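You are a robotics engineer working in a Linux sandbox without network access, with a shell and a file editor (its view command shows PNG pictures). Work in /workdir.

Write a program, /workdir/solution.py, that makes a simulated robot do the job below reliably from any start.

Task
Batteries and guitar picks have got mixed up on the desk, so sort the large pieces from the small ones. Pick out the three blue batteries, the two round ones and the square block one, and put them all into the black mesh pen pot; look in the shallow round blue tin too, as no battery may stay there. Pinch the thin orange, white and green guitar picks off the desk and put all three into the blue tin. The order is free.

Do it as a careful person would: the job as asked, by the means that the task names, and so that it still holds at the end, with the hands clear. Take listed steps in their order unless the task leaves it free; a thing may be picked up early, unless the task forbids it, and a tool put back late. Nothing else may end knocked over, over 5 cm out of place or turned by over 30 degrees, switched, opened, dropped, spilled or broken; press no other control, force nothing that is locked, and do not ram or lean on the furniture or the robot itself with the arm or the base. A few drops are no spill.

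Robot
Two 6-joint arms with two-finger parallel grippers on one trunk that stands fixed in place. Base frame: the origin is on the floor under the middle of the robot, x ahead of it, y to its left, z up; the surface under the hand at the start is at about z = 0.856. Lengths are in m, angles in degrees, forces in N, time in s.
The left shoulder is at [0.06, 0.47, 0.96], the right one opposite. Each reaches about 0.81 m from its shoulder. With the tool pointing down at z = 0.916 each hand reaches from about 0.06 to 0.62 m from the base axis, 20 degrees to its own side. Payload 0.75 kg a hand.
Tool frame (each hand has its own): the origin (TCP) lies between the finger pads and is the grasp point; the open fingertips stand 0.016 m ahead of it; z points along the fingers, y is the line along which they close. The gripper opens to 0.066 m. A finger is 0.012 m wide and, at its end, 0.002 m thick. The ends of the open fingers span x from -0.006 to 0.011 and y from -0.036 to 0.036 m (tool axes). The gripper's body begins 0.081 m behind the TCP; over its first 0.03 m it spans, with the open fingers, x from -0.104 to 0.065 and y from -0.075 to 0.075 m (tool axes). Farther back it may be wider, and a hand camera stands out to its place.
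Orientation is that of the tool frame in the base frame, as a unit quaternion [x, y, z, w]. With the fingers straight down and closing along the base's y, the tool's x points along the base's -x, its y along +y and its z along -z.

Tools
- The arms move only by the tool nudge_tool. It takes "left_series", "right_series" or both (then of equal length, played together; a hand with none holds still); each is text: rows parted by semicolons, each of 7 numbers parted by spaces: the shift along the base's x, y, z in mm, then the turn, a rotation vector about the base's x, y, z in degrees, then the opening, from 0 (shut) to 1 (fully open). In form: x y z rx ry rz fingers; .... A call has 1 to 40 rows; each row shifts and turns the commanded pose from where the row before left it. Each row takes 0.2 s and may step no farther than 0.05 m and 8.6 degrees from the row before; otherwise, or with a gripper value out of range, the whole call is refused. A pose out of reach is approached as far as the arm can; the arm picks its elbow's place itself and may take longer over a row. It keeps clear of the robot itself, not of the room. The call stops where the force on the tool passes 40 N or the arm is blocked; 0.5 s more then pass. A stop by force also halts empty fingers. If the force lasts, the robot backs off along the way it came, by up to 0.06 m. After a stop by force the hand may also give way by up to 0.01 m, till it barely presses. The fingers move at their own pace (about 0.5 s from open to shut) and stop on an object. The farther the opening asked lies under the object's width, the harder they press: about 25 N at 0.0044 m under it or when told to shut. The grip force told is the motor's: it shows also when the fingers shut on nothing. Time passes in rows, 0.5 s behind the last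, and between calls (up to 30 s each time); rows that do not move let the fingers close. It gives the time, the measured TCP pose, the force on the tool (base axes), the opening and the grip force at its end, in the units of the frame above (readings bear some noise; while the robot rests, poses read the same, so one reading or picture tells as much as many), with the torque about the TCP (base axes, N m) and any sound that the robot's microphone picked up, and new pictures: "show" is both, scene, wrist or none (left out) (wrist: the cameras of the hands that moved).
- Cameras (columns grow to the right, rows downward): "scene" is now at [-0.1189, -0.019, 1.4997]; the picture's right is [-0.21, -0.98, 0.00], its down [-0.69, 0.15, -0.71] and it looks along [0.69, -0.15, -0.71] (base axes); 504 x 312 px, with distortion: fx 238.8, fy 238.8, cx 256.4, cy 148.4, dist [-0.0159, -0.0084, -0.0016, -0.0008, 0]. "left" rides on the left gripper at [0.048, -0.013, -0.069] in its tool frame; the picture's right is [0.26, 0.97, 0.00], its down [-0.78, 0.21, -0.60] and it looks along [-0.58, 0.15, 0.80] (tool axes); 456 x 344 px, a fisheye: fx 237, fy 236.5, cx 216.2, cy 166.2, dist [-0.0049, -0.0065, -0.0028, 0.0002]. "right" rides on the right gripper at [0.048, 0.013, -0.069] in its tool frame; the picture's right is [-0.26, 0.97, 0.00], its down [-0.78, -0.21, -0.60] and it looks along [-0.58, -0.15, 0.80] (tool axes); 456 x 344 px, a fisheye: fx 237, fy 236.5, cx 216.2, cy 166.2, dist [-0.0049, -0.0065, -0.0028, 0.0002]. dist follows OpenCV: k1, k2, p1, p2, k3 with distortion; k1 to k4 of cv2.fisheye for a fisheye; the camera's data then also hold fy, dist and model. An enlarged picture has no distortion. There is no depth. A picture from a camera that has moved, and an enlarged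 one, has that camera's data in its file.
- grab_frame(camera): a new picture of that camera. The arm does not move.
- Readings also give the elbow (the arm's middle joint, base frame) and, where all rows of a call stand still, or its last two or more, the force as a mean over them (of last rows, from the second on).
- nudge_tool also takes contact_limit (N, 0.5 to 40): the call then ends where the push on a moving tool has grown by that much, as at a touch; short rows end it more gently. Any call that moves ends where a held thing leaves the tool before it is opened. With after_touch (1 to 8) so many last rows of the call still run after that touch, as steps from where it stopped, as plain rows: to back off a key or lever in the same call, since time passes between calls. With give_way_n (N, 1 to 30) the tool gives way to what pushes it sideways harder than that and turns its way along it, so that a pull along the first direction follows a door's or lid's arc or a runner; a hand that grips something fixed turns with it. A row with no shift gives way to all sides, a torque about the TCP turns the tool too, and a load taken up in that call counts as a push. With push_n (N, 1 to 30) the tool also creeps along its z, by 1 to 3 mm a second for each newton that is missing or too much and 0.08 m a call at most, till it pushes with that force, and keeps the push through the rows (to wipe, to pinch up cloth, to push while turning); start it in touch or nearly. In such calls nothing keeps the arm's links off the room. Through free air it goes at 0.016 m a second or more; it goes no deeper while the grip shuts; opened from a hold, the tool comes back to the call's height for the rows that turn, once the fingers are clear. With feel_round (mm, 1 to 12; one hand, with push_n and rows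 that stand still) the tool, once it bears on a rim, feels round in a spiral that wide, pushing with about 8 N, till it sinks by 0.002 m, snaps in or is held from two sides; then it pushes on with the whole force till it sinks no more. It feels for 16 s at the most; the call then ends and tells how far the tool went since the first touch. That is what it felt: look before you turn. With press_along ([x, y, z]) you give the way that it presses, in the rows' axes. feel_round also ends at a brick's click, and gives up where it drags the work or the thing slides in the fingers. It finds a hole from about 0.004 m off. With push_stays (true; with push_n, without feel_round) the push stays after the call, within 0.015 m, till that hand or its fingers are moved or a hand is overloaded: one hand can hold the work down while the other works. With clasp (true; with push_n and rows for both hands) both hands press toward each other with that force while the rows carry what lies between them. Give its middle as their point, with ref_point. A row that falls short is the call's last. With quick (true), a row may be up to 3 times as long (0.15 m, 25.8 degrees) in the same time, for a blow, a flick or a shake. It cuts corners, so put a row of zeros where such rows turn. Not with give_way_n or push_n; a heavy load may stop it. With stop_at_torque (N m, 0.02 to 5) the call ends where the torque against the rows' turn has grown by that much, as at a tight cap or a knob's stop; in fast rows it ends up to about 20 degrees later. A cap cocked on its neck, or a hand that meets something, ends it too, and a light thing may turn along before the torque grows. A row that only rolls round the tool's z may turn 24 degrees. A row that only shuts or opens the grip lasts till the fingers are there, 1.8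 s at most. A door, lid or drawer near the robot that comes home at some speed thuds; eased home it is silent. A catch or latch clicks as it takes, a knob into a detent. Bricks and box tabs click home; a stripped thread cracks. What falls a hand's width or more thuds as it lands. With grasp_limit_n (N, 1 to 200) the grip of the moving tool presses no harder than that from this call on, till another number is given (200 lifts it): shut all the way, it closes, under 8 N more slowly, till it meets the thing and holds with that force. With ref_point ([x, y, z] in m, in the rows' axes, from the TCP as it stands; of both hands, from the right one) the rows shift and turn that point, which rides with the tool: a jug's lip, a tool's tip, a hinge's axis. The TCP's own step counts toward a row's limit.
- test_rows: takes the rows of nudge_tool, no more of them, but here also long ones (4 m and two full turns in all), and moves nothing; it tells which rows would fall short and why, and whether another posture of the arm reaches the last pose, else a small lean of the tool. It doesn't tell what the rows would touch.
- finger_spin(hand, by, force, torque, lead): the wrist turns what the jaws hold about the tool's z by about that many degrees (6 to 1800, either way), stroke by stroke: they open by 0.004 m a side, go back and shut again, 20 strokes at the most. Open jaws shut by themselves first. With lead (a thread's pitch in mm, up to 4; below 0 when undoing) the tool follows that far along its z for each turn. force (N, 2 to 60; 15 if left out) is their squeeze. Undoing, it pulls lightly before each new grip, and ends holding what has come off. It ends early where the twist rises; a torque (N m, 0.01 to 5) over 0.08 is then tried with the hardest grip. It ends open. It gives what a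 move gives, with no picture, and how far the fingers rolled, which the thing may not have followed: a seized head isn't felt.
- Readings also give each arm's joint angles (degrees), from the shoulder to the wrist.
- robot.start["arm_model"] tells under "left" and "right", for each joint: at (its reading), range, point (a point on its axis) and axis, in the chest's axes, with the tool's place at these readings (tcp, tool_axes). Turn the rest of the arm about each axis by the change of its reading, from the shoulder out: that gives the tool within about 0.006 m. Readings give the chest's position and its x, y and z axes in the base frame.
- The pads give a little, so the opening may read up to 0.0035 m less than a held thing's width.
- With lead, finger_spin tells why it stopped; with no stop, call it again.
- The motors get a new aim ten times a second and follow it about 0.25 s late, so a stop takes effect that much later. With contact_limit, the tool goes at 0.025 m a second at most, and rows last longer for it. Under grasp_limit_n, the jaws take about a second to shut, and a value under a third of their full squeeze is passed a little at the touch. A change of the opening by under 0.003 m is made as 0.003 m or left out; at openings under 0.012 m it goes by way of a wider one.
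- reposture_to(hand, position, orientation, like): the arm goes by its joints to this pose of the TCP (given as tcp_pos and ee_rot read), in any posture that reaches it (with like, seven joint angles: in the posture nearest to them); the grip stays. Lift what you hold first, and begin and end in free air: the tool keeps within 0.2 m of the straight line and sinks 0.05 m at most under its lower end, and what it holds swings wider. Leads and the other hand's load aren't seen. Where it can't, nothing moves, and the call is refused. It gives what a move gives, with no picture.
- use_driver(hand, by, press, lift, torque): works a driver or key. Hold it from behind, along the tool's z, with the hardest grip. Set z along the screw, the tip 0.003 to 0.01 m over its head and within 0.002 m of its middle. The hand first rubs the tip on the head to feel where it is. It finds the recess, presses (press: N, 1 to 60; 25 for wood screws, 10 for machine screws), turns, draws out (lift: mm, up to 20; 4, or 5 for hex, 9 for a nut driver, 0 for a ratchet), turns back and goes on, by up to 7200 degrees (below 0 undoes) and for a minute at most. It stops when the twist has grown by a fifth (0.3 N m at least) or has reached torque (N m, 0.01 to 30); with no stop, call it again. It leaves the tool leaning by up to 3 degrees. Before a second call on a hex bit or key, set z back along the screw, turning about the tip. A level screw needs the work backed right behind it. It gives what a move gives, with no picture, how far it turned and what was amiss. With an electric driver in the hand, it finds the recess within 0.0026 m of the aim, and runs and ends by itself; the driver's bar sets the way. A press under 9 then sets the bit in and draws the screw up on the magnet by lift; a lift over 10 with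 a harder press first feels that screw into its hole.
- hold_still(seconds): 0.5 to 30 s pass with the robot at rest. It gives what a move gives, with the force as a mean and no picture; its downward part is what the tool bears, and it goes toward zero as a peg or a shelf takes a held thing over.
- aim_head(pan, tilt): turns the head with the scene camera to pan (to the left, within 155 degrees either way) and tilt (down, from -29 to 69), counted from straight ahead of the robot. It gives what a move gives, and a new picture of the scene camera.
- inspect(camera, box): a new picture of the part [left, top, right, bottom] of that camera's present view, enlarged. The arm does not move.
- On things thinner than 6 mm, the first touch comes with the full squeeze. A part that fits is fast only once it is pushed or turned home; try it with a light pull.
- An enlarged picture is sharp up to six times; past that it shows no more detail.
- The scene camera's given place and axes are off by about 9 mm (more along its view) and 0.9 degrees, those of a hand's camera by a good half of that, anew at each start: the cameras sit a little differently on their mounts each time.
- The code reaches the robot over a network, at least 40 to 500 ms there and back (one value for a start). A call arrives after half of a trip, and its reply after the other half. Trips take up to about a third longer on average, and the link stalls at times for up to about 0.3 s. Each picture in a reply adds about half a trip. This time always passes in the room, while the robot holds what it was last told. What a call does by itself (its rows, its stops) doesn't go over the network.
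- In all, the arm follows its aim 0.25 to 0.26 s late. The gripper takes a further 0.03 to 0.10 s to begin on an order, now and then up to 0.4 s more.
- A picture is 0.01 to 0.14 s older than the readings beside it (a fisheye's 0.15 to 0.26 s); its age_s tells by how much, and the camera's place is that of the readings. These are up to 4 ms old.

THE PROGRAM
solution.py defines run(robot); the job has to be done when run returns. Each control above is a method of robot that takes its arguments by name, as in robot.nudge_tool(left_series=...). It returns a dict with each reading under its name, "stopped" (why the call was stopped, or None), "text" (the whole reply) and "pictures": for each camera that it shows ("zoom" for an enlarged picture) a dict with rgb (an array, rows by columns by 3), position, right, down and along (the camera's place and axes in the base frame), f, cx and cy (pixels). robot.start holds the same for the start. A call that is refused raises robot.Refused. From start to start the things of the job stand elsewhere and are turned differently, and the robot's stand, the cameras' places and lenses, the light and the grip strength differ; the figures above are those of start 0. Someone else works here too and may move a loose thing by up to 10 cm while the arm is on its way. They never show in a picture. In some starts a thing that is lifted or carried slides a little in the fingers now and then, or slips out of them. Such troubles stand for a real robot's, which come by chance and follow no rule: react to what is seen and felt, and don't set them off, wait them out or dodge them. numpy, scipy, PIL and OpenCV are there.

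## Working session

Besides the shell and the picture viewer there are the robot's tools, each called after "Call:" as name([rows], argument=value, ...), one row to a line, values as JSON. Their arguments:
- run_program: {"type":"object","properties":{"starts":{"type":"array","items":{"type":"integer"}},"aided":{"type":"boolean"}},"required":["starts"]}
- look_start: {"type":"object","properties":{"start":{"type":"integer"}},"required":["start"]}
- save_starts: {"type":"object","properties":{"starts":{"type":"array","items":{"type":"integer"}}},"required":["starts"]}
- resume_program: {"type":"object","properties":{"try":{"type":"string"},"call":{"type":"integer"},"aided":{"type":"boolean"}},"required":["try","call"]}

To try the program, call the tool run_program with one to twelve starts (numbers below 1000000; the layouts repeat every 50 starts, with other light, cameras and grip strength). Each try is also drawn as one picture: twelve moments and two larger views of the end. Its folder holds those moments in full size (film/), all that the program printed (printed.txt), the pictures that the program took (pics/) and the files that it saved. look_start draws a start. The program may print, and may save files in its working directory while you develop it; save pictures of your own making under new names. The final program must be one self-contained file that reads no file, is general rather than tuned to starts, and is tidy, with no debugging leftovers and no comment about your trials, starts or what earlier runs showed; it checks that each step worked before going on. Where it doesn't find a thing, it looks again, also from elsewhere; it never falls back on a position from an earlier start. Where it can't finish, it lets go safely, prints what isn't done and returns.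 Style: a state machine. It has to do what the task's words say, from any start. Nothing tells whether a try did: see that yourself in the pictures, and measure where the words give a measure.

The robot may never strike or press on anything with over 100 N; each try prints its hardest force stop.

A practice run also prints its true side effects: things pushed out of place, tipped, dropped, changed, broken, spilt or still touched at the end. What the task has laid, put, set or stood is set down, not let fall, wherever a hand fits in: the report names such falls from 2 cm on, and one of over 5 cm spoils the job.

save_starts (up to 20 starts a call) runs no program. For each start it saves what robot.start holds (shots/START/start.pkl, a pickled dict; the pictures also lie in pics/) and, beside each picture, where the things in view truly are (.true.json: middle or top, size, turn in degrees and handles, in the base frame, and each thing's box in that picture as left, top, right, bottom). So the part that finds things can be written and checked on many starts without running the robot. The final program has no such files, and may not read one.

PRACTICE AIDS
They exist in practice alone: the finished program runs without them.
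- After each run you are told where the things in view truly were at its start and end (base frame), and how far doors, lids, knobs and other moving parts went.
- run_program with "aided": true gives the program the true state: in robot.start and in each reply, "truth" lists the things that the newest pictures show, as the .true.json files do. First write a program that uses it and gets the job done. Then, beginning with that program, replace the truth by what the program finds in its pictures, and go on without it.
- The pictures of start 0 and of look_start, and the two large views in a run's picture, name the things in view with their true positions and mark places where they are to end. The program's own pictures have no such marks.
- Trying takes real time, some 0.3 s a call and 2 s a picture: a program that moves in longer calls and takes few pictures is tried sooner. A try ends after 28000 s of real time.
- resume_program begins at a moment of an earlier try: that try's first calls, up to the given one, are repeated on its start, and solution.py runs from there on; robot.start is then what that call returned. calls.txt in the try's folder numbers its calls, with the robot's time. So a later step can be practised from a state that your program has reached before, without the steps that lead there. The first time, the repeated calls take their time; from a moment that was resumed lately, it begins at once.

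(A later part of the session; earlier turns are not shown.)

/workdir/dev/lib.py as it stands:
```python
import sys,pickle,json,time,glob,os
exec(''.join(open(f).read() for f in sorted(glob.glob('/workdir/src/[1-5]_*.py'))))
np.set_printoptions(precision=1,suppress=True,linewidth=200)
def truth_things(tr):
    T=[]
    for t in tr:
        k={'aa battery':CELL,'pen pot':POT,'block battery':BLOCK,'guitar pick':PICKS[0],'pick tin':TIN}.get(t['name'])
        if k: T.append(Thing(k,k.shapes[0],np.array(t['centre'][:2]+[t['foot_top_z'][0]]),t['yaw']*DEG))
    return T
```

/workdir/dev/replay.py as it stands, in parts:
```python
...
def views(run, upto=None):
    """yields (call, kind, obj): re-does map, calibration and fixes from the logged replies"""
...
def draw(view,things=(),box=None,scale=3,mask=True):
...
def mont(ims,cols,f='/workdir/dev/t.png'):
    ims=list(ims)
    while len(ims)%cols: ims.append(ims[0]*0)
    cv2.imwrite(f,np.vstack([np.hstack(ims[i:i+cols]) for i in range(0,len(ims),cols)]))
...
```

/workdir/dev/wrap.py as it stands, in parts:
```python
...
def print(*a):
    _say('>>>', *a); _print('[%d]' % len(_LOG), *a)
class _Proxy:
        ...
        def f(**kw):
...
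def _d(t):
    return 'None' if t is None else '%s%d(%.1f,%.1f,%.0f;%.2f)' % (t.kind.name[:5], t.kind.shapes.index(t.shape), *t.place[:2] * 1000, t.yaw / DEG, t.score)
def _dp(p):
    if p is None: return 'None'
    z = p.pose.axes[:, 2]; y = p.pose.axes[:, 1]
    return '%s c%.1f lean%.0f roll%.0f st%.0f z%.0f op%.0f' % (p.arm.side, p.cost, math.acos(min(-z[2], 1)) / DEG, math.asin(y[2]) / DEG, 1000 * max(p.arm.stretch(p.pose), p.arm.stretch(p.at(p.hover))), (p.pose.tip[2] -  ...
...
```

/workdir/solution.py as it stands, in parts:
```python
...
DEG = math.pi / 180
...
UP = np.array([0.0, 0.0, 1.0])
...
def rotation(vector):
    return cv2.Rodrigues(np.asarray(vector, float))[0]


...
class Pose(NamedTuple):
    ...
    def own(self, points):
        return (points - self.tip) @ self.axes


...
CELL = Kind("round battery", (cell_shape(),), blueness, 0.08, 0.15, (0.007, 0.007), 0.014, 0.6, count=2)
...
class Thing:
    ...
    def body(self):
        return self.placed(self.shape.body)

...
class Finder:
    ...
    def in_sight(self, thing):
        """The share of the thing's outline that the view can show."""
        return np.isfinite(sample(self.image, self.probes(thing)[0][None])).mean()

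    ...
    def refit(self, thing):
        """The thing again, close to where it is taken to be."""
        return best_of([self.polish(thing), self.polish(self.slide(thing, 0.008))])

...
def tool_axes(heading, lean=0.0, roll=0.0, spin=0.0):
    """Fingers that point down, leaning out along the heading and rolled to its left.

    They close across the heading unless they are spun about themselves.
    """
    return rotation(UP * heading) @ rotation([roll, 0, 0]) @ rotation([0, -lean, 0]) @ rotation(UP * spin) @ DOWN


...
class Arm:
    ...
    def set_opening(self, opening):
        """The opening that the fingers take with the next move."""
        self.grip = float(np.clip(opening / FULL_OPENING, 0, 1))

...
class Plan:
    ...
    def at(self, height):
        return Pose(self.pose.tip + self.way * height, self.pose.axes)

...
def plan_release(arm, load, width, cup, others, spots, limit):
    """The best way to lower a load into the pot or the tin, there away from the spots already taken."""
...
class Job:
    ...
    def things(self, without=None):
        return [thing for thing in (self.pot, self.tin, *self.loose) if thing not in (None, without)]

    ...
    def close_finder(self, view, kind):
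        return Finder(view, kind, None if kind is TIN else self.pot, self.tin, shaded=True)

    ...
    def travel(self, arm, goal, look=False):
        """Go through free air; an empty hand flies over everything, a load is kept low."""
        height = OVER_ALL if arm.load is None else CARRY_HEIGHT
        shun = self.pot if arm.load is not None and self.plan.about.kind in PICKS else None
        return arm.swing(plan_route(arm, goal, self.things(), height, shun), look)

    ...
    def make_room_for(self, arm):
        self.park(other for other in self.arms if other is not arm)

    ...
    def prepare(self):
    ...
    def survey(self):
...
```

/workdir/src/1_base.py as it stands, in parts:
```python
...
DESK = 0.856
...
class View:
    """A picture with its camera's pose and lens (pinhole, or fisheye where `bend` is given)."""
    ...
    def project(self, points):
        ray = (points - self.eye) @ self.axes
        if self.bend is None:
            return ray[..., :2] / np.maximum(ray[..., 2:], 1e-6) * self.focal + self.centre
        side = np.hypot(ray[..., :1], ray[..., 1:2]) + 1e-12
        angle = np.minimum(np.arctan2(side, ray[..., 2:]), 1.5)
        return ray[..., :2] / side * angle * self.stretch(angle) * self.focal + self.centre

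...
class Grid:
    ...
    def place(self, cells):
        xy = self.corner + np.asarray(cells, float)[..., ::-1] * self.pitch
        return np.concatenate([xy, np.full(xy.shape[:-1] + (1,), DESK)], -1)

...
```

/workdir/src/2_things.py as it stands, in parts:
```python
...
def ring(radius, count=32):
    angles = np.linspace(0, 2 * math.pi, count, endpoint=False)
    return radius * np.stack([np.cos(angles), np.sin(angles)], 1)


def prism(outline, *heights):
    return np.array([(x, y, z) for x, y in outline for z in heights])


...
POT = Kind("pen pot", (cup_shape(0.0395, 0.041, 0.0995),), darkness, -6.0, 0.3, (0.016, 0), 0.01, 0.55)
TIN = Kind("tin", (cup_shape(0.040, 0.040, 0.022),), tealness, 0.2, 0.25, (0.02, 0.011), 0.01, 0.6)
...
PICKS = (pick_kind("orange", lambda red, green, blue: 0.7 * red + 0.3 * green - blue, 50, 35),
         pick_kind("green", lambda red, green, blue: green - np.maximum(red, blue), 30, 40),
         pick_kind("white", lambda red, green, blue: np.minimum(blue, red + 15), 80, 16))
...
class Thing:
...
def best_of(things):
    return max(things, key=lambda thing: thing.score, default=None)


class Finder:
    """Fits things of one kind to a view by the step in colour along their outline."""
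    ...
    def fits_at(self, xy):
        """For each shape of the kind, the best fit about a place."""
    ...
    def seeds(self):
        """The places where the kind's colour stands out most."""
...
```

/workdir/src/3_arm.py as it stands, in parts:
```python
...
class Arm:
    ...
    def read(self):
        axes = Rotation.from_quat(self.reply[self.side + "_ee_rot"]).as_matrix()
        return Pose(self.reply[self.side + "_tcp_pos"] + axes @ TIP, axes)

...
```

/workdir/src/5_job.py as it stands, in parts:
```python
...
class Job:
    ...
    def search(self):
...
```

View /workdir/dev/t.png

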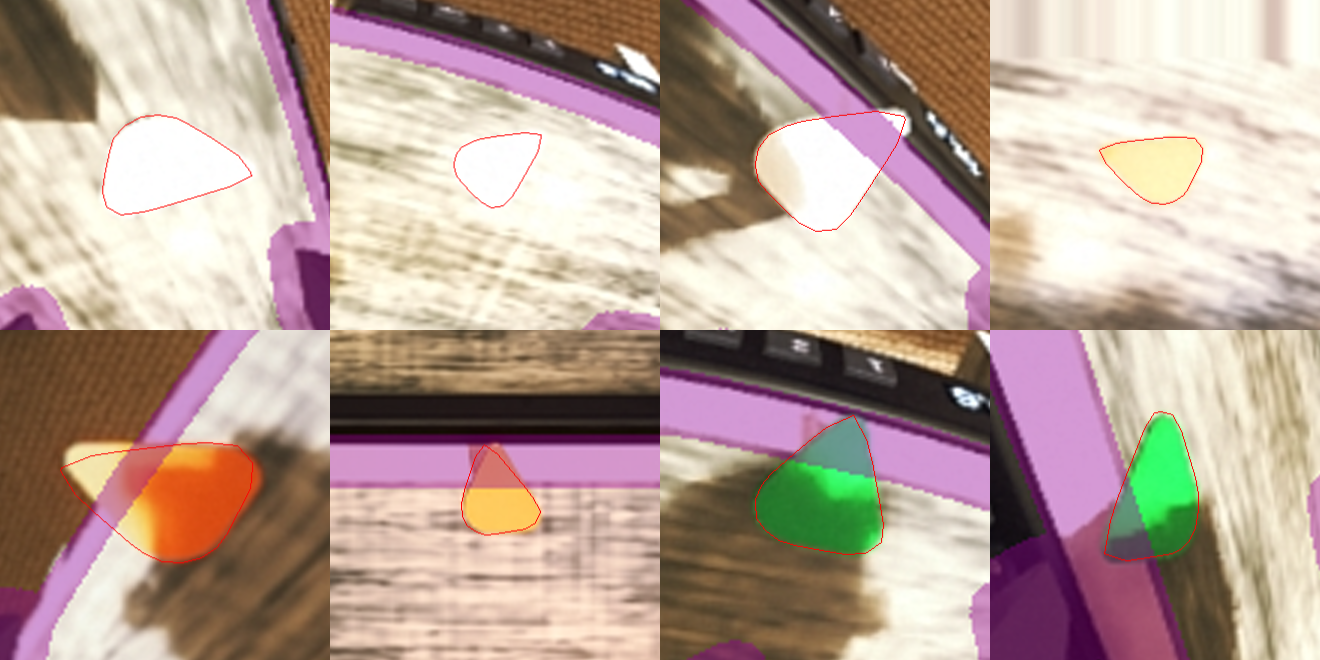

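```bash
cd /workdir && cat > dev/r2.py <<'E'
exec(open('/workdir/dev/replay.py').read())
ims=[]
def C(x,y): return Thing(POT,POT.shapes[0],np.array([x/1000,y/1000,DESK]))
for i,k,o,v in views('023_start2',171):
    if i==171:
        F=Finder(v,PICKS[0])
        for xy in F.seeds(): print(xy*1000,[('%.2f'%f.score,f.place[:2]*1000) for f in F.fits_at(xy)])
    if i in (23,171): ims.append(draw(v,[C(547,-2.5)],(v.project(np.array([0.58,0,DESK])),110),2)[::-1,::-1])
    if i in (33,43,52,59,69,77,79): ims.append(draw(v,[C(547,-2.5)],(np.array([228,172]),220),1))
mont(ims,3)
E
time python dev/r2.py
```

```text
[644. 182.] [('0.29', array([648.5, 182.5])), ('0.28', array([647.7, 185. ]))]
[ 656. -450.] [('0.11', array([ 651.5, -457.2])), ('0.11', array([ 651.5, -460.2]))]
[ 656. -436.] [('0.12', array([ 651.3, -431. ])), ('0.11', array([ 651.5, -436. ]))]
[ 658. -412.] [('0.12', array([ 651. , -415.7])), ('0.11', array([ 651.3, -412. ]))]
[ 656. -366.] [('0.26', array([ 654.3, -358.5])), ('0.22', array([ 653.5, -359.5]))]
[ 680. -364.] [('0.27', array([ 684. , -357.5])), ('0.28', array([ 679. , -357.5]))]
[ 656. -378.] [('0.12', array([ 651. , -370.8])), ('0.12', array([ 651. , -369.5]))]
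[ 686. -450.] [('0.01', array([ 687. , -458.7])), ('0.01', array([ 685.5, -455.2]))]
[ 688. -402.] [('0.01', array([ 683.3, -397.8])), ('0.01', array([ 682. , -400.5]))]
[ 712. -450.] [('0.00', array([ 718.2, -447.5])), ('0.00', array([ 715.5, -446.3]))]
real	0m21.403s
user	0m20.712s
sys	0m0.587s
```

View /workdir/dev/t.png

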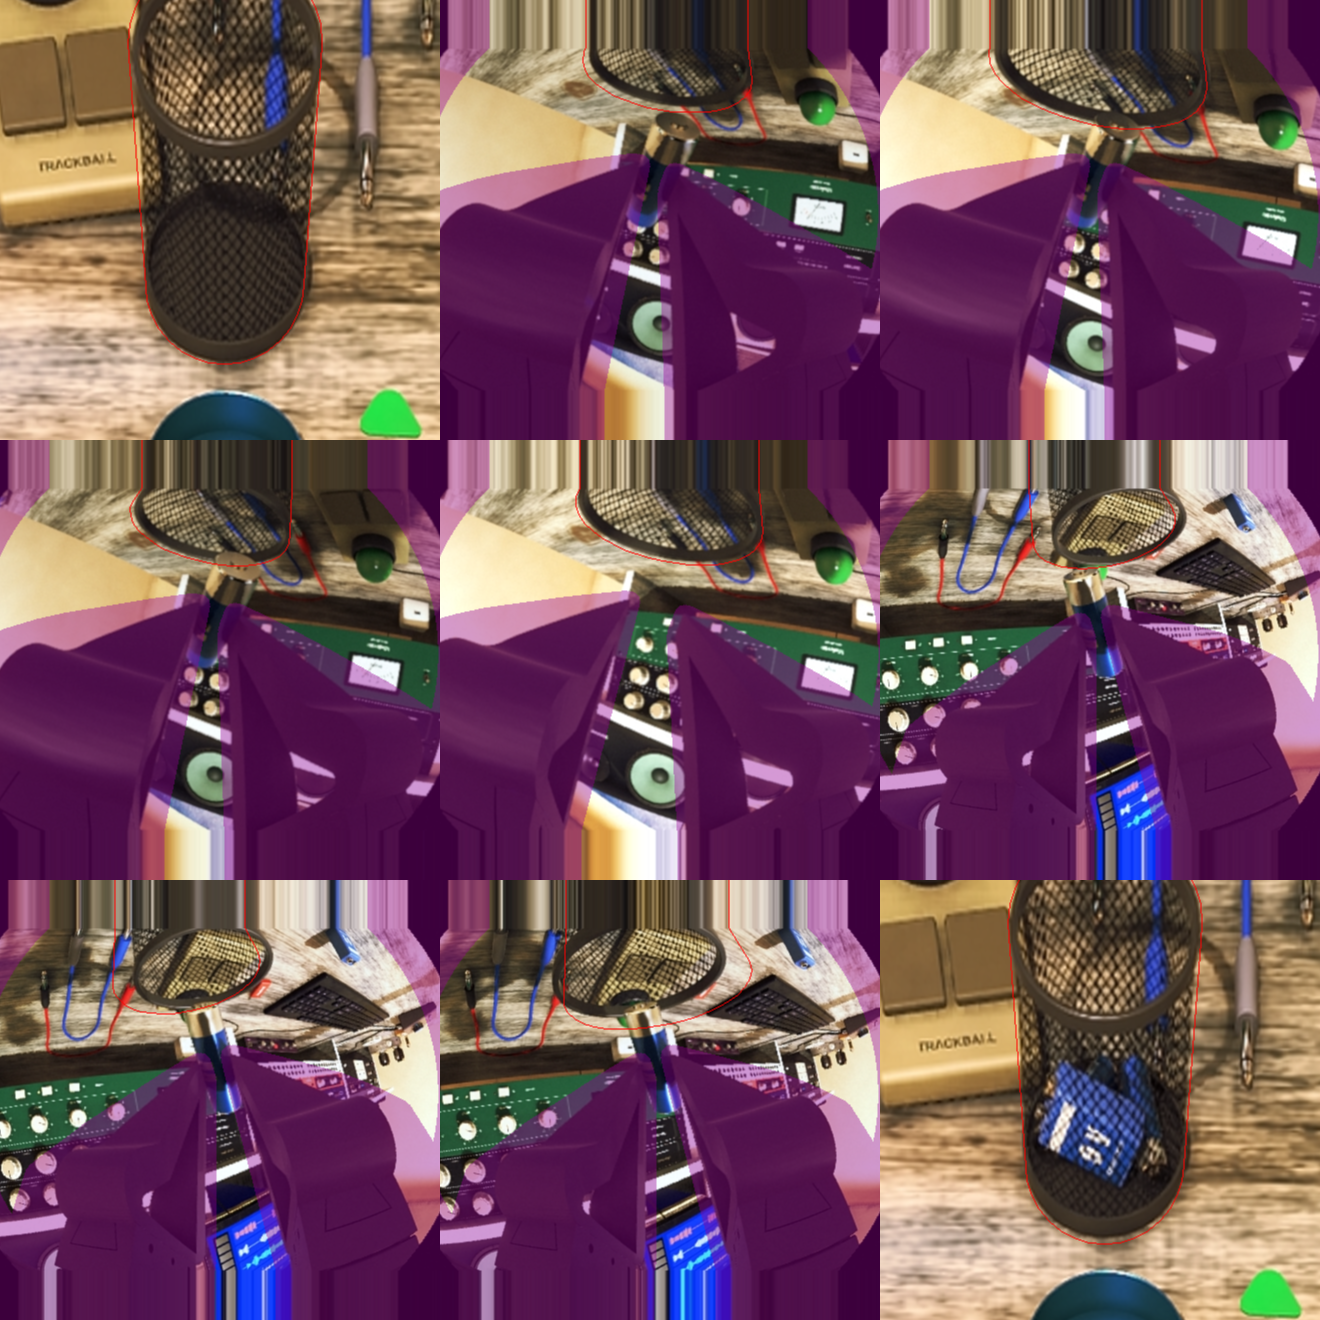

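```bash
cd /workdir && grep -c "fix None" runs/023_start*/trace.txt; grep -B3 -A1 "seen pen" runs/023_start0/trace.txt | grep "fix\|seen pen" | cut -c1-150 | head -40; cat > dev/b6.py <<'E'

def _run(robot):
    job = Job(robot); job.prepare(); job.survey()
    load = Pose(np.array([0, 0, DESK + 0.0035]), tool_axes(0, 5 * DEG)).own(Thing(CELL, CELL.shapes[0], UP * DESK).body())
    for arm in job.arms:
        plan = plan_release(arm, load, 0.014, job.pot, job.things(job.pot), [], 0.578)
        if plan is None: continue
        job.make_room_for(arm); arm.set_opening(0.014)
        for spin in (-90, 90, -135):
            for h in (plan.hover + 0.02, plan.hover):
                p = plan.at(h); p = Pose(p.tip, p.axes @ rotation(UP * -spin * arm.sign * DEG))
                v = job.travel(arm, p, look=True)
                f = job.close_finder(v, POT)
                print(arm.side, _dp(plan)[-34:], spin, arm.pairs and len(arm.pairs[0]), arm.shift * 1000, '%.2f' % f.in_sight(job.pot), _d(job.pot)[5:], _d(f.refit(job.pot))[5:])
E
cat src/[1-5]_*.py dev/wrap.py dev/b6.py > solution.py
```

```text
runs/023_start0/trace.txt:3
runs/023_start1/trace.txt:2
runs/023_start2/trace.txt:7
runs/023_start3/trace.txt:1
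[24]     fix 98 shift [-5.1 15.7 -4.9] turn [ 2.  -0.1 -1.5]
[24]     seen pen p0(548.2,10.6,0;0.60) -> pen p0(537.8,11.6,0;0.78)
[32]     fix None shift [-5.6 15.8 -4.6] turn [ 2.  -0.3 -1.7]
[32]     seen pen p0(548.2,10.6,0;0.60) -> pen p0(538.4,12.3,0;0.77)
[34]     fix None shift [-5.6 15.8 -4.6] turn [ 2.  -0.3 -1.7]
[34]     seen pen p0(538.4,12.3,0;0.77) -> pen p0(538.4,14.3,0;0.85)
[39]     fix None shift [-5.6 15.8 -4.6] turn [ 2.  -0.3 -1.7]
[39]     seen pen p0(538.4,14.3,0;0.85) -> pen p0(540.0,11.9,0;0.78)
[41]     fix 195 shift [-9.1  6.3 -4. ] turn [-0.4  1.4  4.5]
[41]     seen pen p0(538.4,14.3,0;0.85) -> unseen
[49]     fix 105 shift [-1.   1.1 -9.9] turn [-3.2  0.1  2. ]
[49]     seen pen p0(538.4,14.3,0;0.85) -> pen p0(535.6,5.5,0;0.65)
[51]     fix 118 shift [-4.4  3.1 -8.4] turn [-2.6  0.2  3. ]
[51]     seen pen p0(535.6,5.5,0;0.65) -> pen p0(530.9,7.4,0;0.59)
[56]     fix 114 shift [-4.2  2.9 -8.9] turn [-2.7  0.4  3. ]
[56]     seen pen p0(530.9,7.4,0;0.59) -> pen p0(533.4,3.7,0;0.62)
[66]     fix 106 shift [-6.1 13.3 -6.9] turn [ 2.7  0.1 -1. ]
[66]     seen pen p0(530.9,7.4,0;0.59) -> pen p0(532.2,11.0,0;0.41)
[68]     fix 103 shift [-6.2 13.2 -6.8] turn [ 2.6  0.1 -1. ]
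[68]     seen pen p0(532.2,11.0,0;0.41) -> pen p0(535.2,13.2,0;0.62)
[73]     fix 86 shift [-6.3 13.3 -6.9] turn [ 2.5  0.1 -1. ]
[73]     seen pen p0(535.2,13.2,0;0.62) -> pen p0(535.7,13.0,0;0.65)
[75]     fix 194 shift [-4.2  0.3 -3. ] turn [-2.7  1.2  2.9]
[75]     seen pen p0(535.2,13.2,0;0.62) -> unseen
[80]     fix 85 shift [-4.   0.8 -1.5] turn [-0.8  1.5  4.5]
[80]     seen pen p0(535.2,13.2,0;0.62) -> unseen
[82]     fix 140 shift [-4.2 16.  -5. ] turn [ 2.2 -0.4 -1.4]
[82]     seen pen p0(535.2,13.2,0;0.62) -> pen p0(536.2,10.0,0;0.75)
[87]     fix 119 shift [-4.  16.3 -4.8] turn [ 2.5 -0.5 -1.2]
[87]     seen pen p0(535.2,13.2,0;0.62) -> unseen
[112]     fix 188 shift [-5.5 14.5 -4.4] turn [ 1.8  0.2 -1.8]
[112]     seen pen p0(535.2,13.2,0;0.62) -> unseen
[117]     fix 197 shift [-4.3 15.2 -2.2] turn [ 2.4  0.1 -0.9]
[117]     seen pen p0(535.2,13.2,0;0.62) -> unseen
[119]     fix 219 shift [-3.2 -1.  -3. ] turn [-2.4  1.   3.3]
[119]     seen pen p0(535.2,13.2,0;0.62) -> unseen
[124]     fix 97 shift [-4.3  0.6 -3.4] turn [-1.1  1.2  4.3]
[124]     seen pen p0(535.2,13.2,0;0.62) -> unseen
```

Call:
run_program(starts=[2,1,10], aided=true)

```text
start 2: the program ran to its end; ended at 108 s after 41 calls; force stops 0; side effects: none; picture: runs/024_start2/film.png
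truly, at the start (base frame, m): aa battery middle [0.43, 0.0, 0.867], turned -90.0 degrees; pen pot middle [0.545, 0.0, 0.905], turned -90.0 degrees; aa battery middle [0.421, -0.296, 0.863], turned 91.0 degrees; block battery middle [0.504, 0.184, 0.88], turned -82.0 degrees; guitar pick middle [0.419, 0.186, 0.857], turned -4.0 degrees; pick tin middle [0.43, 0.0, 0.867], turned -90.0 degrees; guitar pick middle [0.339, -0.05, 0.857], turned -147.0 degrees; guitar pick middle [0.475, -0.085, 0.857], turned -32.0 degrees; desk down button middle [0.296, -0.135, 0.819], slid to -0.0 (shut 0.0, open 0.002); desk up button middle [0.296, -0.118, 0.819], slid to -0.0 (shut 0.0, open 0.002); desk 2 button middle [0.296, -0.101, 0.819], slid to -0.0 (shut 0.0, open 0.002); left click button middle [0.621, 0.097, 0.876], slid to -0.0 (shut 0.0, open 0.001); right click button middle [0.626, 0.061, 0.876], slid to -0.0 (shut 0.0, open 0.001); number pad comma key middle [0.594, 0.274, 0.873], slid to -0.0 (shut 0.0, open 0.003)
truly, at the end (base frame, m): aa battery middle [0.43, 0.0, 0.867], turned -90.0 degrees; pen pot middle [0.545, 0.0, 0.905], turned -90.0 degrees; aa battery middle [0.421, -0.296, 0.863], turned 91.0 degrees; block battery middle [0.504, 0.184, 0.88], turned -82.0 degrees; guitar pick middle [0.419, 0.186, 0.857], turned -4.0 degrees; pick tin middle [0.43, 0.0, 0.867], turned -90.0 degrees; guitar pick middle [0.339, -0.05, 0.857], turned -147.0 degrees; guitar pick middle [0.475, -0.085, 0.857], turned -32.0 degrees; patch cable plug middle [0.613, -0.025, 0.862], turned 180.0 degrees; right click button middle [0.626, 0.061, 0.876], slid to -0.0 (shut 0.0, open 0.001); patch cable plug middle [0.613, -0.07, 0.862], turned 180.0 degrees; left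 click button middle [0.621, 0.097, 0.876], slid to -0.0 (shut 0.0, open 0.001); trackball middle [0.648, 0.082, 0.872], turned -82.0 degrees; trackball ball middle [0.687, 0.088, 0.894], turned -90.0 degrees; patch cable plug middle [0.693, 0.005, 0.862], turned 180.0 degrees; patch cable plug middle [0.693, -0.1, 0.862], turned 180.0 degrees
truly, parts that move: desk down button slides from 0 (shut) to 2 (open) mm: -0 at the start, -0 to -0 on the way, -0 at the end; desk up button slides from 0 (shut) to 2 (open) mm: -0 at the start, -0 to -0 on the way, -0 at the end; desk 2 button slides from 0 (shut) to 2 (open) mm: -0 at the start, -0 to -0 on the way, -0 at the end; left click button slides from 0 (shut) to 1 (open) mm: -0 at the start, -0 to -0 on the way, -0 at the end; right click button slides from 0 (shut) to 1 (open) mm: -0 at the start, -0 to -0 on the way, -0 at the end; number pad comma key slides from 0 (shut) to 3 (open) mm: -0 at the start, -0 to -0 on the way, -0 at the end; right Ctrl key slides from 0 (shut) to 3 (open) mm: -0 at the start, -0 to -0 on the way, -0 at the end; Space key slides from 0 (shut) to 3 (open) mm: -0 at the start, -0 to -0 on the way, -0 at the end
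[26] left  c4.6 lean50 roll0 st547 z100 op21 -90 123 [ 1.4 -7.4 -9.4] 0.47 0(557.3,-3.8,0;0.59) 0(546.0,-7.2,0;0.59)
[27] left  c4.6 lean50 roll0 st546 z100 op21 -90 101 [ 2.5 -4.7 -7.4] 0.67 0(557.3,-3.8,0;0.59) 0(546.0,0.1,0;0.58)
[28] left  c4.6 lean50 roll0 st547 z100 op21 90 162 [ 0.  -9.  -9.1] 0.60 0(557.3,-3.8,0;0.59) 0(545.7,-2.1,0;0.65)
[29] left  c4.6 lean50 roll0 st546 z100 op21 90 139 [ -2.5 -11.5  -9.5] 0.66 0(557.3,-3.8,0;0.59) 0(545.6,-1.8,0;0.78)
[31] left  c4.6 lean50 roll0 st542 z100 op21 -135 157 [ 2.  -8.9 -7.5] 0.30 0(557.3,-3.8,0;0.59) 0(558.0,1.2,0;0.30)
[32] left  c4.6 lean50 roll0 st542 z100 op21 -135 160 [  0.1 -10.6  -7.8] 0.53 0(557.3,-3.8,0;0.59) 0(550.7,-9.4,0;0.29)
[35] right  c4.6 lean50 roll0 st546 z100 op21 -90 None [10.3 -0.6  2.1] 0.73 0(557.3,-3.8,0;0.59) 0(553.3,3.9,0;0.60)
[36] right  c4.6 lean50 roll0 st546 z100 op21 -90 None [10.3 -0.6  2.1] 0.71 0(557.3,-3.8,0;0.59) 0(553.3,4.0,0;0.54)
[37] right  c4.6 lean50 roll0 st554 z100 op21 90 110 [ 3.6 -8.6 -0.1] 0.76 0(557.3,-3.8,0;0.59) 0(548.0,-3.6,0;0.67)
[38] right  c4.6 lean50 roll0 st554 z100 op21 90 84 [  5.2 -10.2   1.2] 0.67 0(557.3,-3.8,0;0.59) 0(547.0,-4.1,0;0.66)
[40] right  c4.6 lean50 roll0 st551 z100 op21 -135 147 [  6.4 -10.5   0.8] 0.58 0(557.3,-3.8,0;0.59) 0(553.0,-6.9,0;0.38)
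[41] right  c4.6 lean50 roll0 st551 z100 op21 -135 127 [  8.7 -12.8   0.6] 0.51 0(557.3,-3.8,0;0.59) 0(549.3,-9.8,0;0.51)
pr SU t=108 cpu=9

start 1: the program ran to its end; ended at 98 s after 38 calls; force stops 0; side effects: none; picture: runs/024_start1/film.png
truly, at the start (base frame, m): aa battery middle [0.43, -0.05, 0.867], turned -90.0 degrees; pen pot middle [0.545, -0.05, 0.905], turned -90.0 degrees; aa battery middle [0.429, -0.379, 0.863], turned 18.0 degrees; block battery middle [0.475, 0.125, 0.88], turned -77.0 degrees; guitar pick middle [0.529, 0.03, 0.857], turned -91.0 degrees; pick tin middle [0.43, -0.05, 0.867], turned -90.0 degrees; guitar pick middle [0.401, -0.254, 0.857], turned -105.0 degrees; guitar pick middle [0.515, -0.124, 0.857], turned 59.0 degrees; Space key middle [0.587, 0.51, 0.873], slid to -0.0 (shut 0.0, open 0.003); right Alt key middle [0.589, 0.44, 0.873], slid to -0.0 (shut 0.0, open 0.003); Sys key middle [0.589, 0.416, 0.873], slid to -0.0 (shut 0.0, open 0.003); Menu key middle [0.59, 0.393, 0.873], slid to -0.0 (shut 0.0, open 0.003); M key middle [0.607, 0.475, 0.873], slid to -0.0 (shut 0.0, open 0.003); N key middle [0.606, 0.494, 0.873], slid to -0.0 (shut 0.0, open 0.003); comma key middle [0.607, 0.457, 0.873], slid to -0.0 (shut 0.0, open 0.003); B key middle [0.606, 0.513, 0.873], slid to -0.0 (shut 0.0, open 0.003)
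truly, at the end (base frame, m): aa battery middle [0.43, -0.05, 0.867], turned -90.0 degrees; pen pot middle [0.545, -0.05, 0.905], turned -90.0 degrees; aa battery middle [0.429, -0.379, 0.863], turned 18.0 degrees; block battery middle [0.475, 0.125, 0.88], turned -77.0 degrees; guitar pick middle [0.529, 0.03, 0.857], turned -91.0 degrees; pick tin middle [0.43, -0.05, 0.867], turned -90.0 degrees; guitar pick middle [0.401, -0.254, 0.857], turned -105.0 degrees; guitar pick middle [0.515, -0.124, 0.857], turned 59.0 degrees; patch cable plug middle [0.613, -0.075, 0.862], turned -180.0 degrees; right click button middle [0.626, 0.011, 0.876], slid to -0.0 (shut 0.0, open 0.001); patch cable plug middle [0.613, -0.12, 0.862], turned 180.0 degrees; left click button middle [0.621, 0.047, 0.876], slid to -0.0 (shut 0.0, open 0.001); trackball middle [0.648, 0.032, 0.872], turned -82.0 degrees; trackball ball middle [0.687, 0.038, 0.894], turned -90.0 degrees; patch cable plug middle [0.693, -0.045, 0.862], turned -180.0 degrees; patch cable plug middle [0.693, -0.15, 0.862], turned 180.0 degrees
truly, parts that move: Space key slides from 0 (shut) to 3 (open) mm: -0 at the start, -0 to -0 on the way, -0 at the end; right Alt key slides from 0 (shut) to 3 (open) mm: -0 at the start, -0 to -0 on the way, -0 at the end; Sys key slides from 0 (shut) to 3 (open) mm: -0 at the start, -0 to -0 on the way, -0 at the end; Menu key slides from 0 (shut) to 3 (open) mm: -0 at the start, -0 to -0 on the way, -0 at the end; M key slides from 0 (shut) to 3 (open) mm: -0 at the start, -0 to -0 on the way, -0 at the end; N key slides from 0 (shut) to 3 (open) mm: -0 at the start, -0 to -0 on the way, -0 at the end; comma key slides from 0 (shut) to 3 (open) mm: -0 at the start, -0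 to -0 on the way, -0 at the end; B key slides from 0 (shut) to 3 (open) mm: -0 at the start, -0 to -0 on the way, -0 at the end
[23] left  c6.0 lean55 roll0 st563 z108 op21 -90 92 [  2.1 -22.6  -7.8] 0.22 0(557.6,-69.2,0;0.55) 0(552.6,-74.8,0;0.17)
[24] left  c6.0 lean55 roll0 st564 z108 op21 -90 76 [  1.5 -22.1  -8.7] 0.21 0(557.6,-69.2,0;0.55) 0(550.1,-68.4,0;0.19)
[25] left  c6.0 lean55 roll0 st567 z108 op21 90 198 [  1.  -20.4  -9.3] 0.60 0(557.6,-69.2,0;0.55) 0(555.6,-71.7,0;0.29)
[26] left  c6.0 lean55 roll0 st566 z108 op21 90 116 [ -1.5 -23.3  -8.7] 0.57 0(557.6,-69.2,0;0.55) 0(563.1,-67.4,0;0.37)
[28] left  c6.0 lean55 roll0 st564 z108 op21 -135 194 [  2.8 -20.   -7. ] 0.00 0(557.6,-69.2,0;0.55) 0(566.8,-73.6,0;0.05)
[29] left  c6.0 lean55 roll0 st562 z108 op21 -135 180 [  1.  -23.6  -6.9] 0.47 0(557.6,-69.2,0;0.55) 0(553.1,-71.4,0;0.29)
[32] right t c4.5 lean40 roll0 st546 z94 op21 -90 64 [  4.8 -22.2  -3.1] 0.64 0(557.6,-69.2,0;0.55) 0(551.8,-74.2,0;0.51)
[33] right t c4.5 lean40 roll0 st549 z94 op21 -90 66 [  5.4 -23.6  -3.8] 0.64 0(557.6,-69.2,0;0.55) 0(548.2,-72.3,0;0.52)
[34] right t c4.5 lean40 roll0 st551 z94 op21 90 109 [  2.7 -19.7  -4.4] 0.65 0(557.6,-69.2,0;0.55) 0(545.4,-69.2,0;0.79)
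[35] right t c4.5 lean40 roll0 st550 z94 op21 90 92 [  3.2 -20.2  -3.4] 0.62 0(557.6,-69.2,0;0.55) 0(546.4,-69.3,0;0.72)
[37] right t c4.5 lean40 roll0 st549 z94 op21 -135 143 [  4.  -21.   -3.8] 0.56 0(557.6,-69.2,0;0.55) 0(557.1,-69.7,0;0.39)
[38] right t c4.5 lean40 roll0 st548 z94 op21 -135 141 [  4.8 -21.6  -3.2] 0.50 0(557.6,-69.2,0;0.55) 0(551.3,-60.8,0;0.45)
pr SU t=98 cpu=9

start 10: the program ran to its end; ended at 33 s after 23 calls; force stops 0; side effects: none; picture: runs/024_start10/film.png
truly, at the start (base frame, m): aa battery middle [0.43, 0.05, 0.867], turned -90.0 degrees; pen pot middle [0.545, 0.05, 0.905], turned -90.0 degrees; aa battery middle [0.551, -0.168, 0.863], turned -104.0 degrees; block battery middle [0.523, 0.191, 0.88], turned -31.0 degrees; guitar pick middle [0.402, 0.238, 0.857], turned -163.0 degrees; pick tin middle [0.43, 0.05, 0.867], turned -90.0 degrees; guitar pick middle [0.381, -0.055, 0.857], turned -115.0 degrees; guitar pick middle [0.576, -0.11, 0.857], turned -107.0 degrees; left click button middle [0.621, 0.147, 0.876], slid to -0.0 (shut 0.0, open 0.001); right click button middle [0.626, 0.111, 0.876], slid to -0.0 (shut 0.0, open 0.001); number pad comma key middle [0.594, 0.324, 0.873], slid to -0.0 (shut 0.0, open 0.003); number pad dot key middle [0.594, 0.343, 0.873], slid to -0.0 (shut 0.0, open 0.003); number pad 0 key middle [0.593, 0.371, 0.873], slid to -0.0 (shut 0.0, open 0.003); trackball middle [0.648, 0.132, 0.872], turned -82.0 degrees; patch cable plug middle [0.613, 0.025, 0.862], turned 180.0 degrees; patch cable plug middle [0.613, -0.02, 0.862], turned 180.0 degrees
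truly, at the end (base frame, m): aa battery middle [0.43, 0.05, 0.867], turned -90.0 degrees; pen pot middle [0.545, 0.05, 0.905], turned -90.0 degrees; aa battery middle [0.551, -0.168, 0.863], turned -104.0 degrees; block battery middle [0.523, 0.191, 0.88], turned -31.0 degrees; guitar pick middle [0.402, 0.238, 0.857], turned -163.0 degrees; pick tin middle [0.43, 0.05, 0.867], turned -90.0 degrees; guitar pick middle [0.381, -0.055, 0.857], turned -115.0 degrees; right Ctrl key middle [0.591, 0.469, 0.873], slid to -0.0 (shut 0.0, open 0.003); Left key middle [0.591, 0.442, 0.873], slid to -0.0 (shut 0.0, open 0.003); Menu key middle [0.59, 0.492, 0.873], slid to -0.0 (shut 0.0, open 0.003); Sys key middle [0.589, 0.516, 0.873], slid to -0.0 (shut 0.0, open 0.003); right Alt key middle [0.589, 0.539, 0.873], slid to -0.0 (shut 0.0, open 0.003); number pad 0 key middle [0.593, 0.371, 0.873], slid to -0.0 (shut 0.0, open 0.003); right Shift key middle [0.609, 0.484, 0.873], slid to -0.0 (shut 0.0, open 0.003); slash key middle [0.608, 0.519, 0.873], slid to -0.0 (shut 0.0, open 0.003); dot key middle [0.608, 0.538, 0.873], slid to -0.0 (shut 0.0, open 0.003)
truly, parts that move: left click button slides from 0 (shut) to 1 (open) mm: -0 at the start, -0 to -0 on the way, -0 at the end; right click button slides from 0 (shut) to 1 (open) mm: -0 at the start, -0 to -0 on the way, -0 at the end; number pad comma key slides from 0 (shut) to 3 (open) mm: -0 at the start, -0 to -0 on the way, -0 at the end; number pad dot key slides from 0 (shut) to 3 (open) mm: -0 at the start, -0 to -0 on the way, -0 at the end; number pad 0 key slides from 0 (shut) to 3 (open) mm: -0 at the start, -0 to -0 on the way, -0 at the end; Right key slides from 0 (shut) to 3 (open) mm: -0 at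 the start, -0 to -0 on the way, -0 at the end; right Shift key slides from 0 (shut) to 3 (open) mm: -0 at the start, -0 to -0 on the way, -0 at the end; Up key slides from 0 (shut) to 3 (open) mm: -0 at the start, -0 to -0 on the way, -0 at the end
Traceback (most recent call last):
  File "solution.py", line 1695, in run
    try: _run(p)
         ~~~~^^^
  File "solution.py", line 1707, in _run
    plan = plan_release(arm, load, 0.014, job.pot, job.things(job.pot), [], 0.578)
  File "solution.py", line 1092, in plan_release
    opening = width + (0.007 if cup.kind is POT else 0.02)
                                ^^^^^^^^
AttributeError: 'NoneType' object has no attribute 'kind'

pr SU t=30 cpu=5
```

```bash
cd /workdir && cat > dev/cache.py <<'E'
# caches located views of runs, with the truth, for offline work on the finders
exec(open('/workdir/dev/replay.py').read())
os.makedirs('/tmp/cache',exist_ok=True)
for run in sys.argv[1:]:
    if os.path.exists('/tmp/cache/'+run): continue
    start,L=load(run); out=[]; truth={}
    tr=[start.get('truth')]+[None if isinstance(r,str) else r.get('truth') for _,_,r in L]
    for i,k,o,v in views(run):
        d=o if k=='map' else o.desk
        out.append(dict(call=i,kind=k,rgb=v.rgb.round().astype(np.uint8),eye=v.eye,axes=v.axes,focal=v.focal,centre=v.centre,bend=v.bend,clear=v.clear,
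            edge=tuple(d.edge),fix=None if k=='map' else (o.pairs and len(o.pairs[0])),truth=[t for x in (tr[i-5:i+1] if k=='map' else tr[i:i+1]) for t in (x or [])]))
    pickle.dump(out,open('/tmp/cache/'+run,'wb'))
E
cat >> dev/replay.py <<'E'
def cached(run):
    for d in pickle.load(open('/tmp/cache/'+run,'rb')):
        v=View(d['rgb'],d['eye'],d['axes'],d['focal'],d['centre'],d['bend']); v.clear=d['clear']; d['view']=v; d['edge']=Pose(*d['edge']); yield d
E
(OMP_NUM_THREADS=1 python dev/cache.py 024_start2 024_start1 023_start0 023_start1 & OMP_NUM_THREADS=1 python dev/cache.py 024_start10 023_start2 023_start3; wait)
cat > dev/r3.py <<'E'
exec(open('/workdir/dev/replay.py').read())
ims=[]
for run in ('024_start10','024_start1','023_start0'):
    d=[d for d in cached(run) if d['kind']=='map'][1]; v=d['view']
    p=[t for t in d['truth'] if t['name']=='pen pot'][0]['centre']
    ims.append(draw(v,[],(v.project(np.array([0.615,p[1],DESK])),125),1.76)[::-1,::-1])
for run,cs in (('024_start2',(28,29,38)),('024_start1',(25,26,35))):
    for d in cached(run):
        if d['call'] in cs: ims.append(draw(d['view'],[],(np.array([228,172]),220),1))
mont(ims,3)
E
python dev/r3.py
```

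```text
(no output)
```

View /workdir/dev/t.png

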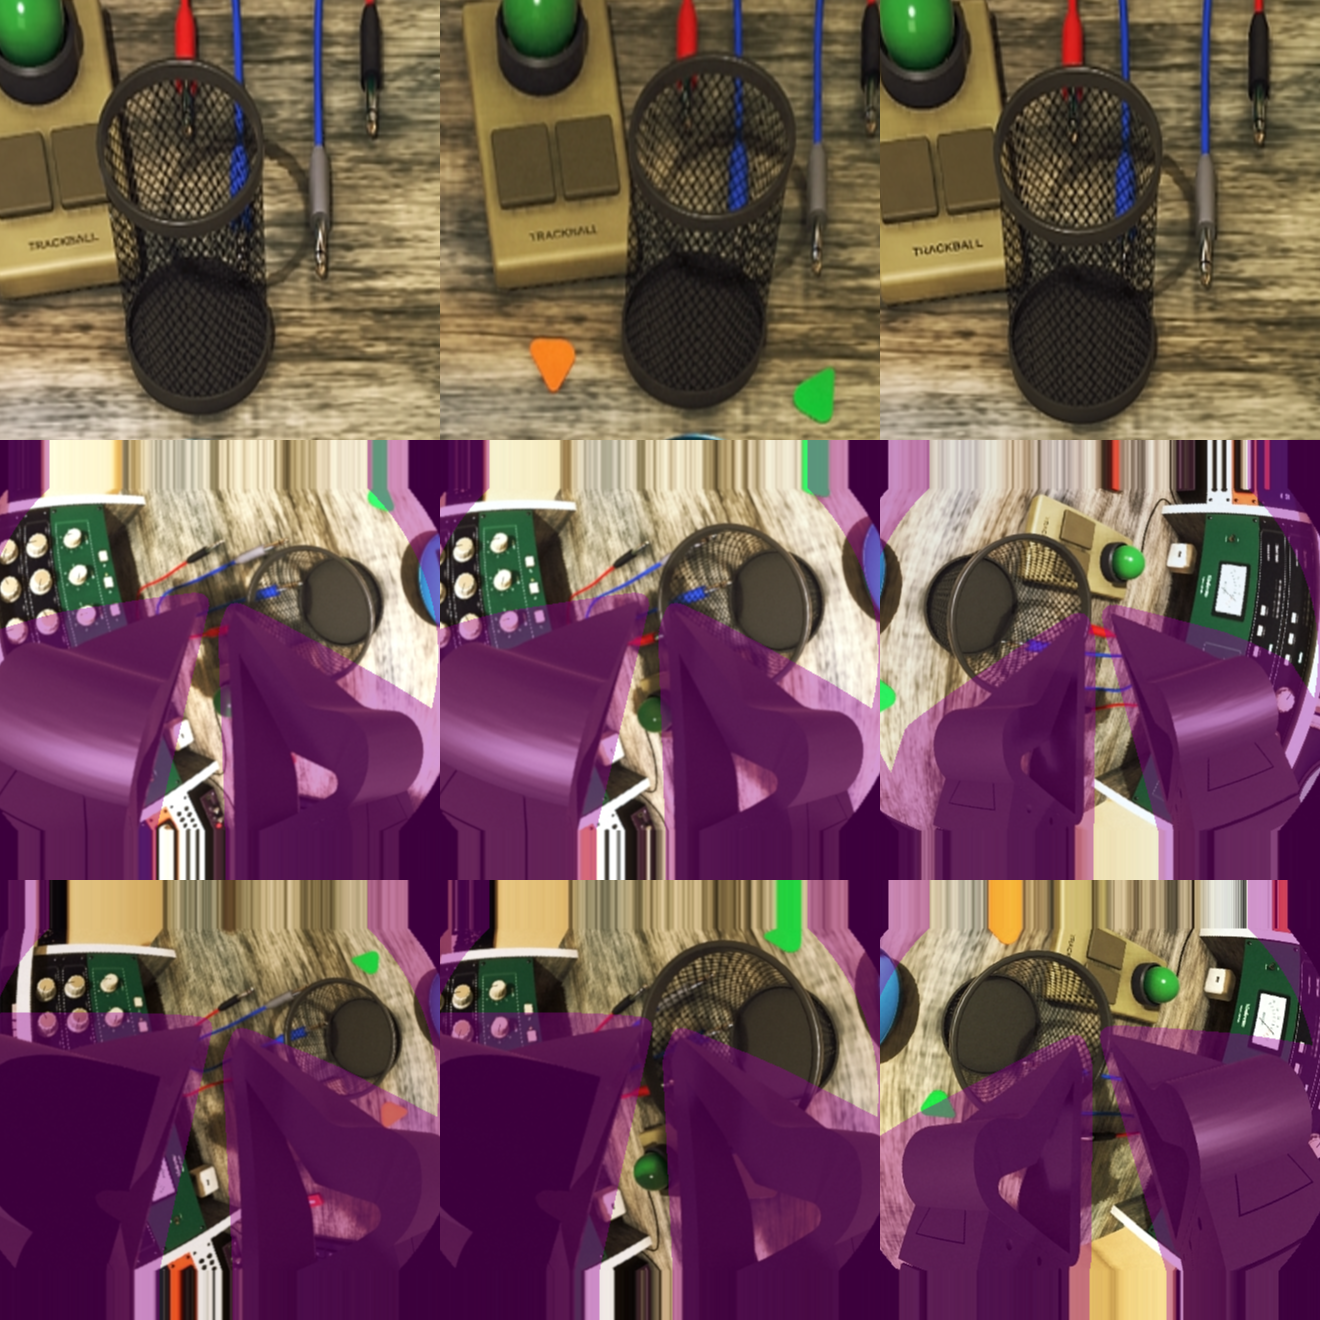

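```bash
cd /workdir && cat > dev/r3.py <<'E'
exec(open('/workdir/dev/replay.py').read())
ims=[]
def circ(v,im,c,r,z,s,col):
    p=(v.project(prism(ring(r,90),z)+c)+0.5)*s-0.5
    for q in p: cv2.circle(im,tuple(np.round(q).astype(int).tolist()),1,col,-1)
for run,cs in (('024_start2',(29,38)),('024_start1',(26,35))):
    D=list(cached(run)); d=[d for d in D if d['kind']=='map'][1]; v=d['view']
    tr={t['name']:np.array(t['centre']) for t in d['truth'] if 'centre' in t}
    tin=best_of(Finder(v,TIN).search()); c=tin.place+(tr['pen pot']-tr['pick tin'])*(1,1,0); print(c*1000)
    for e in [d]+[x for x in D if x['call'] in cs]:
        v=e['view']; s=2.4; im=draw(v,[],None,s,False)
        circ(v,im,c,0.040,0,s,(0,0,255)); circ(v,im,c,0.040,0.098,s,(0,255,0))
        m=v.project(c+UP*(0.05 if e is d else 0.09))*s
        ims.append(cv2.getRectSubPix(im,(480,560),(float(m[0]),float(m[1]))))
mont(ims,3)
E
python dev/r3.py
```

```text
[547.9  -3.4 856. ]
[547.9 -67.1 856. ]
```

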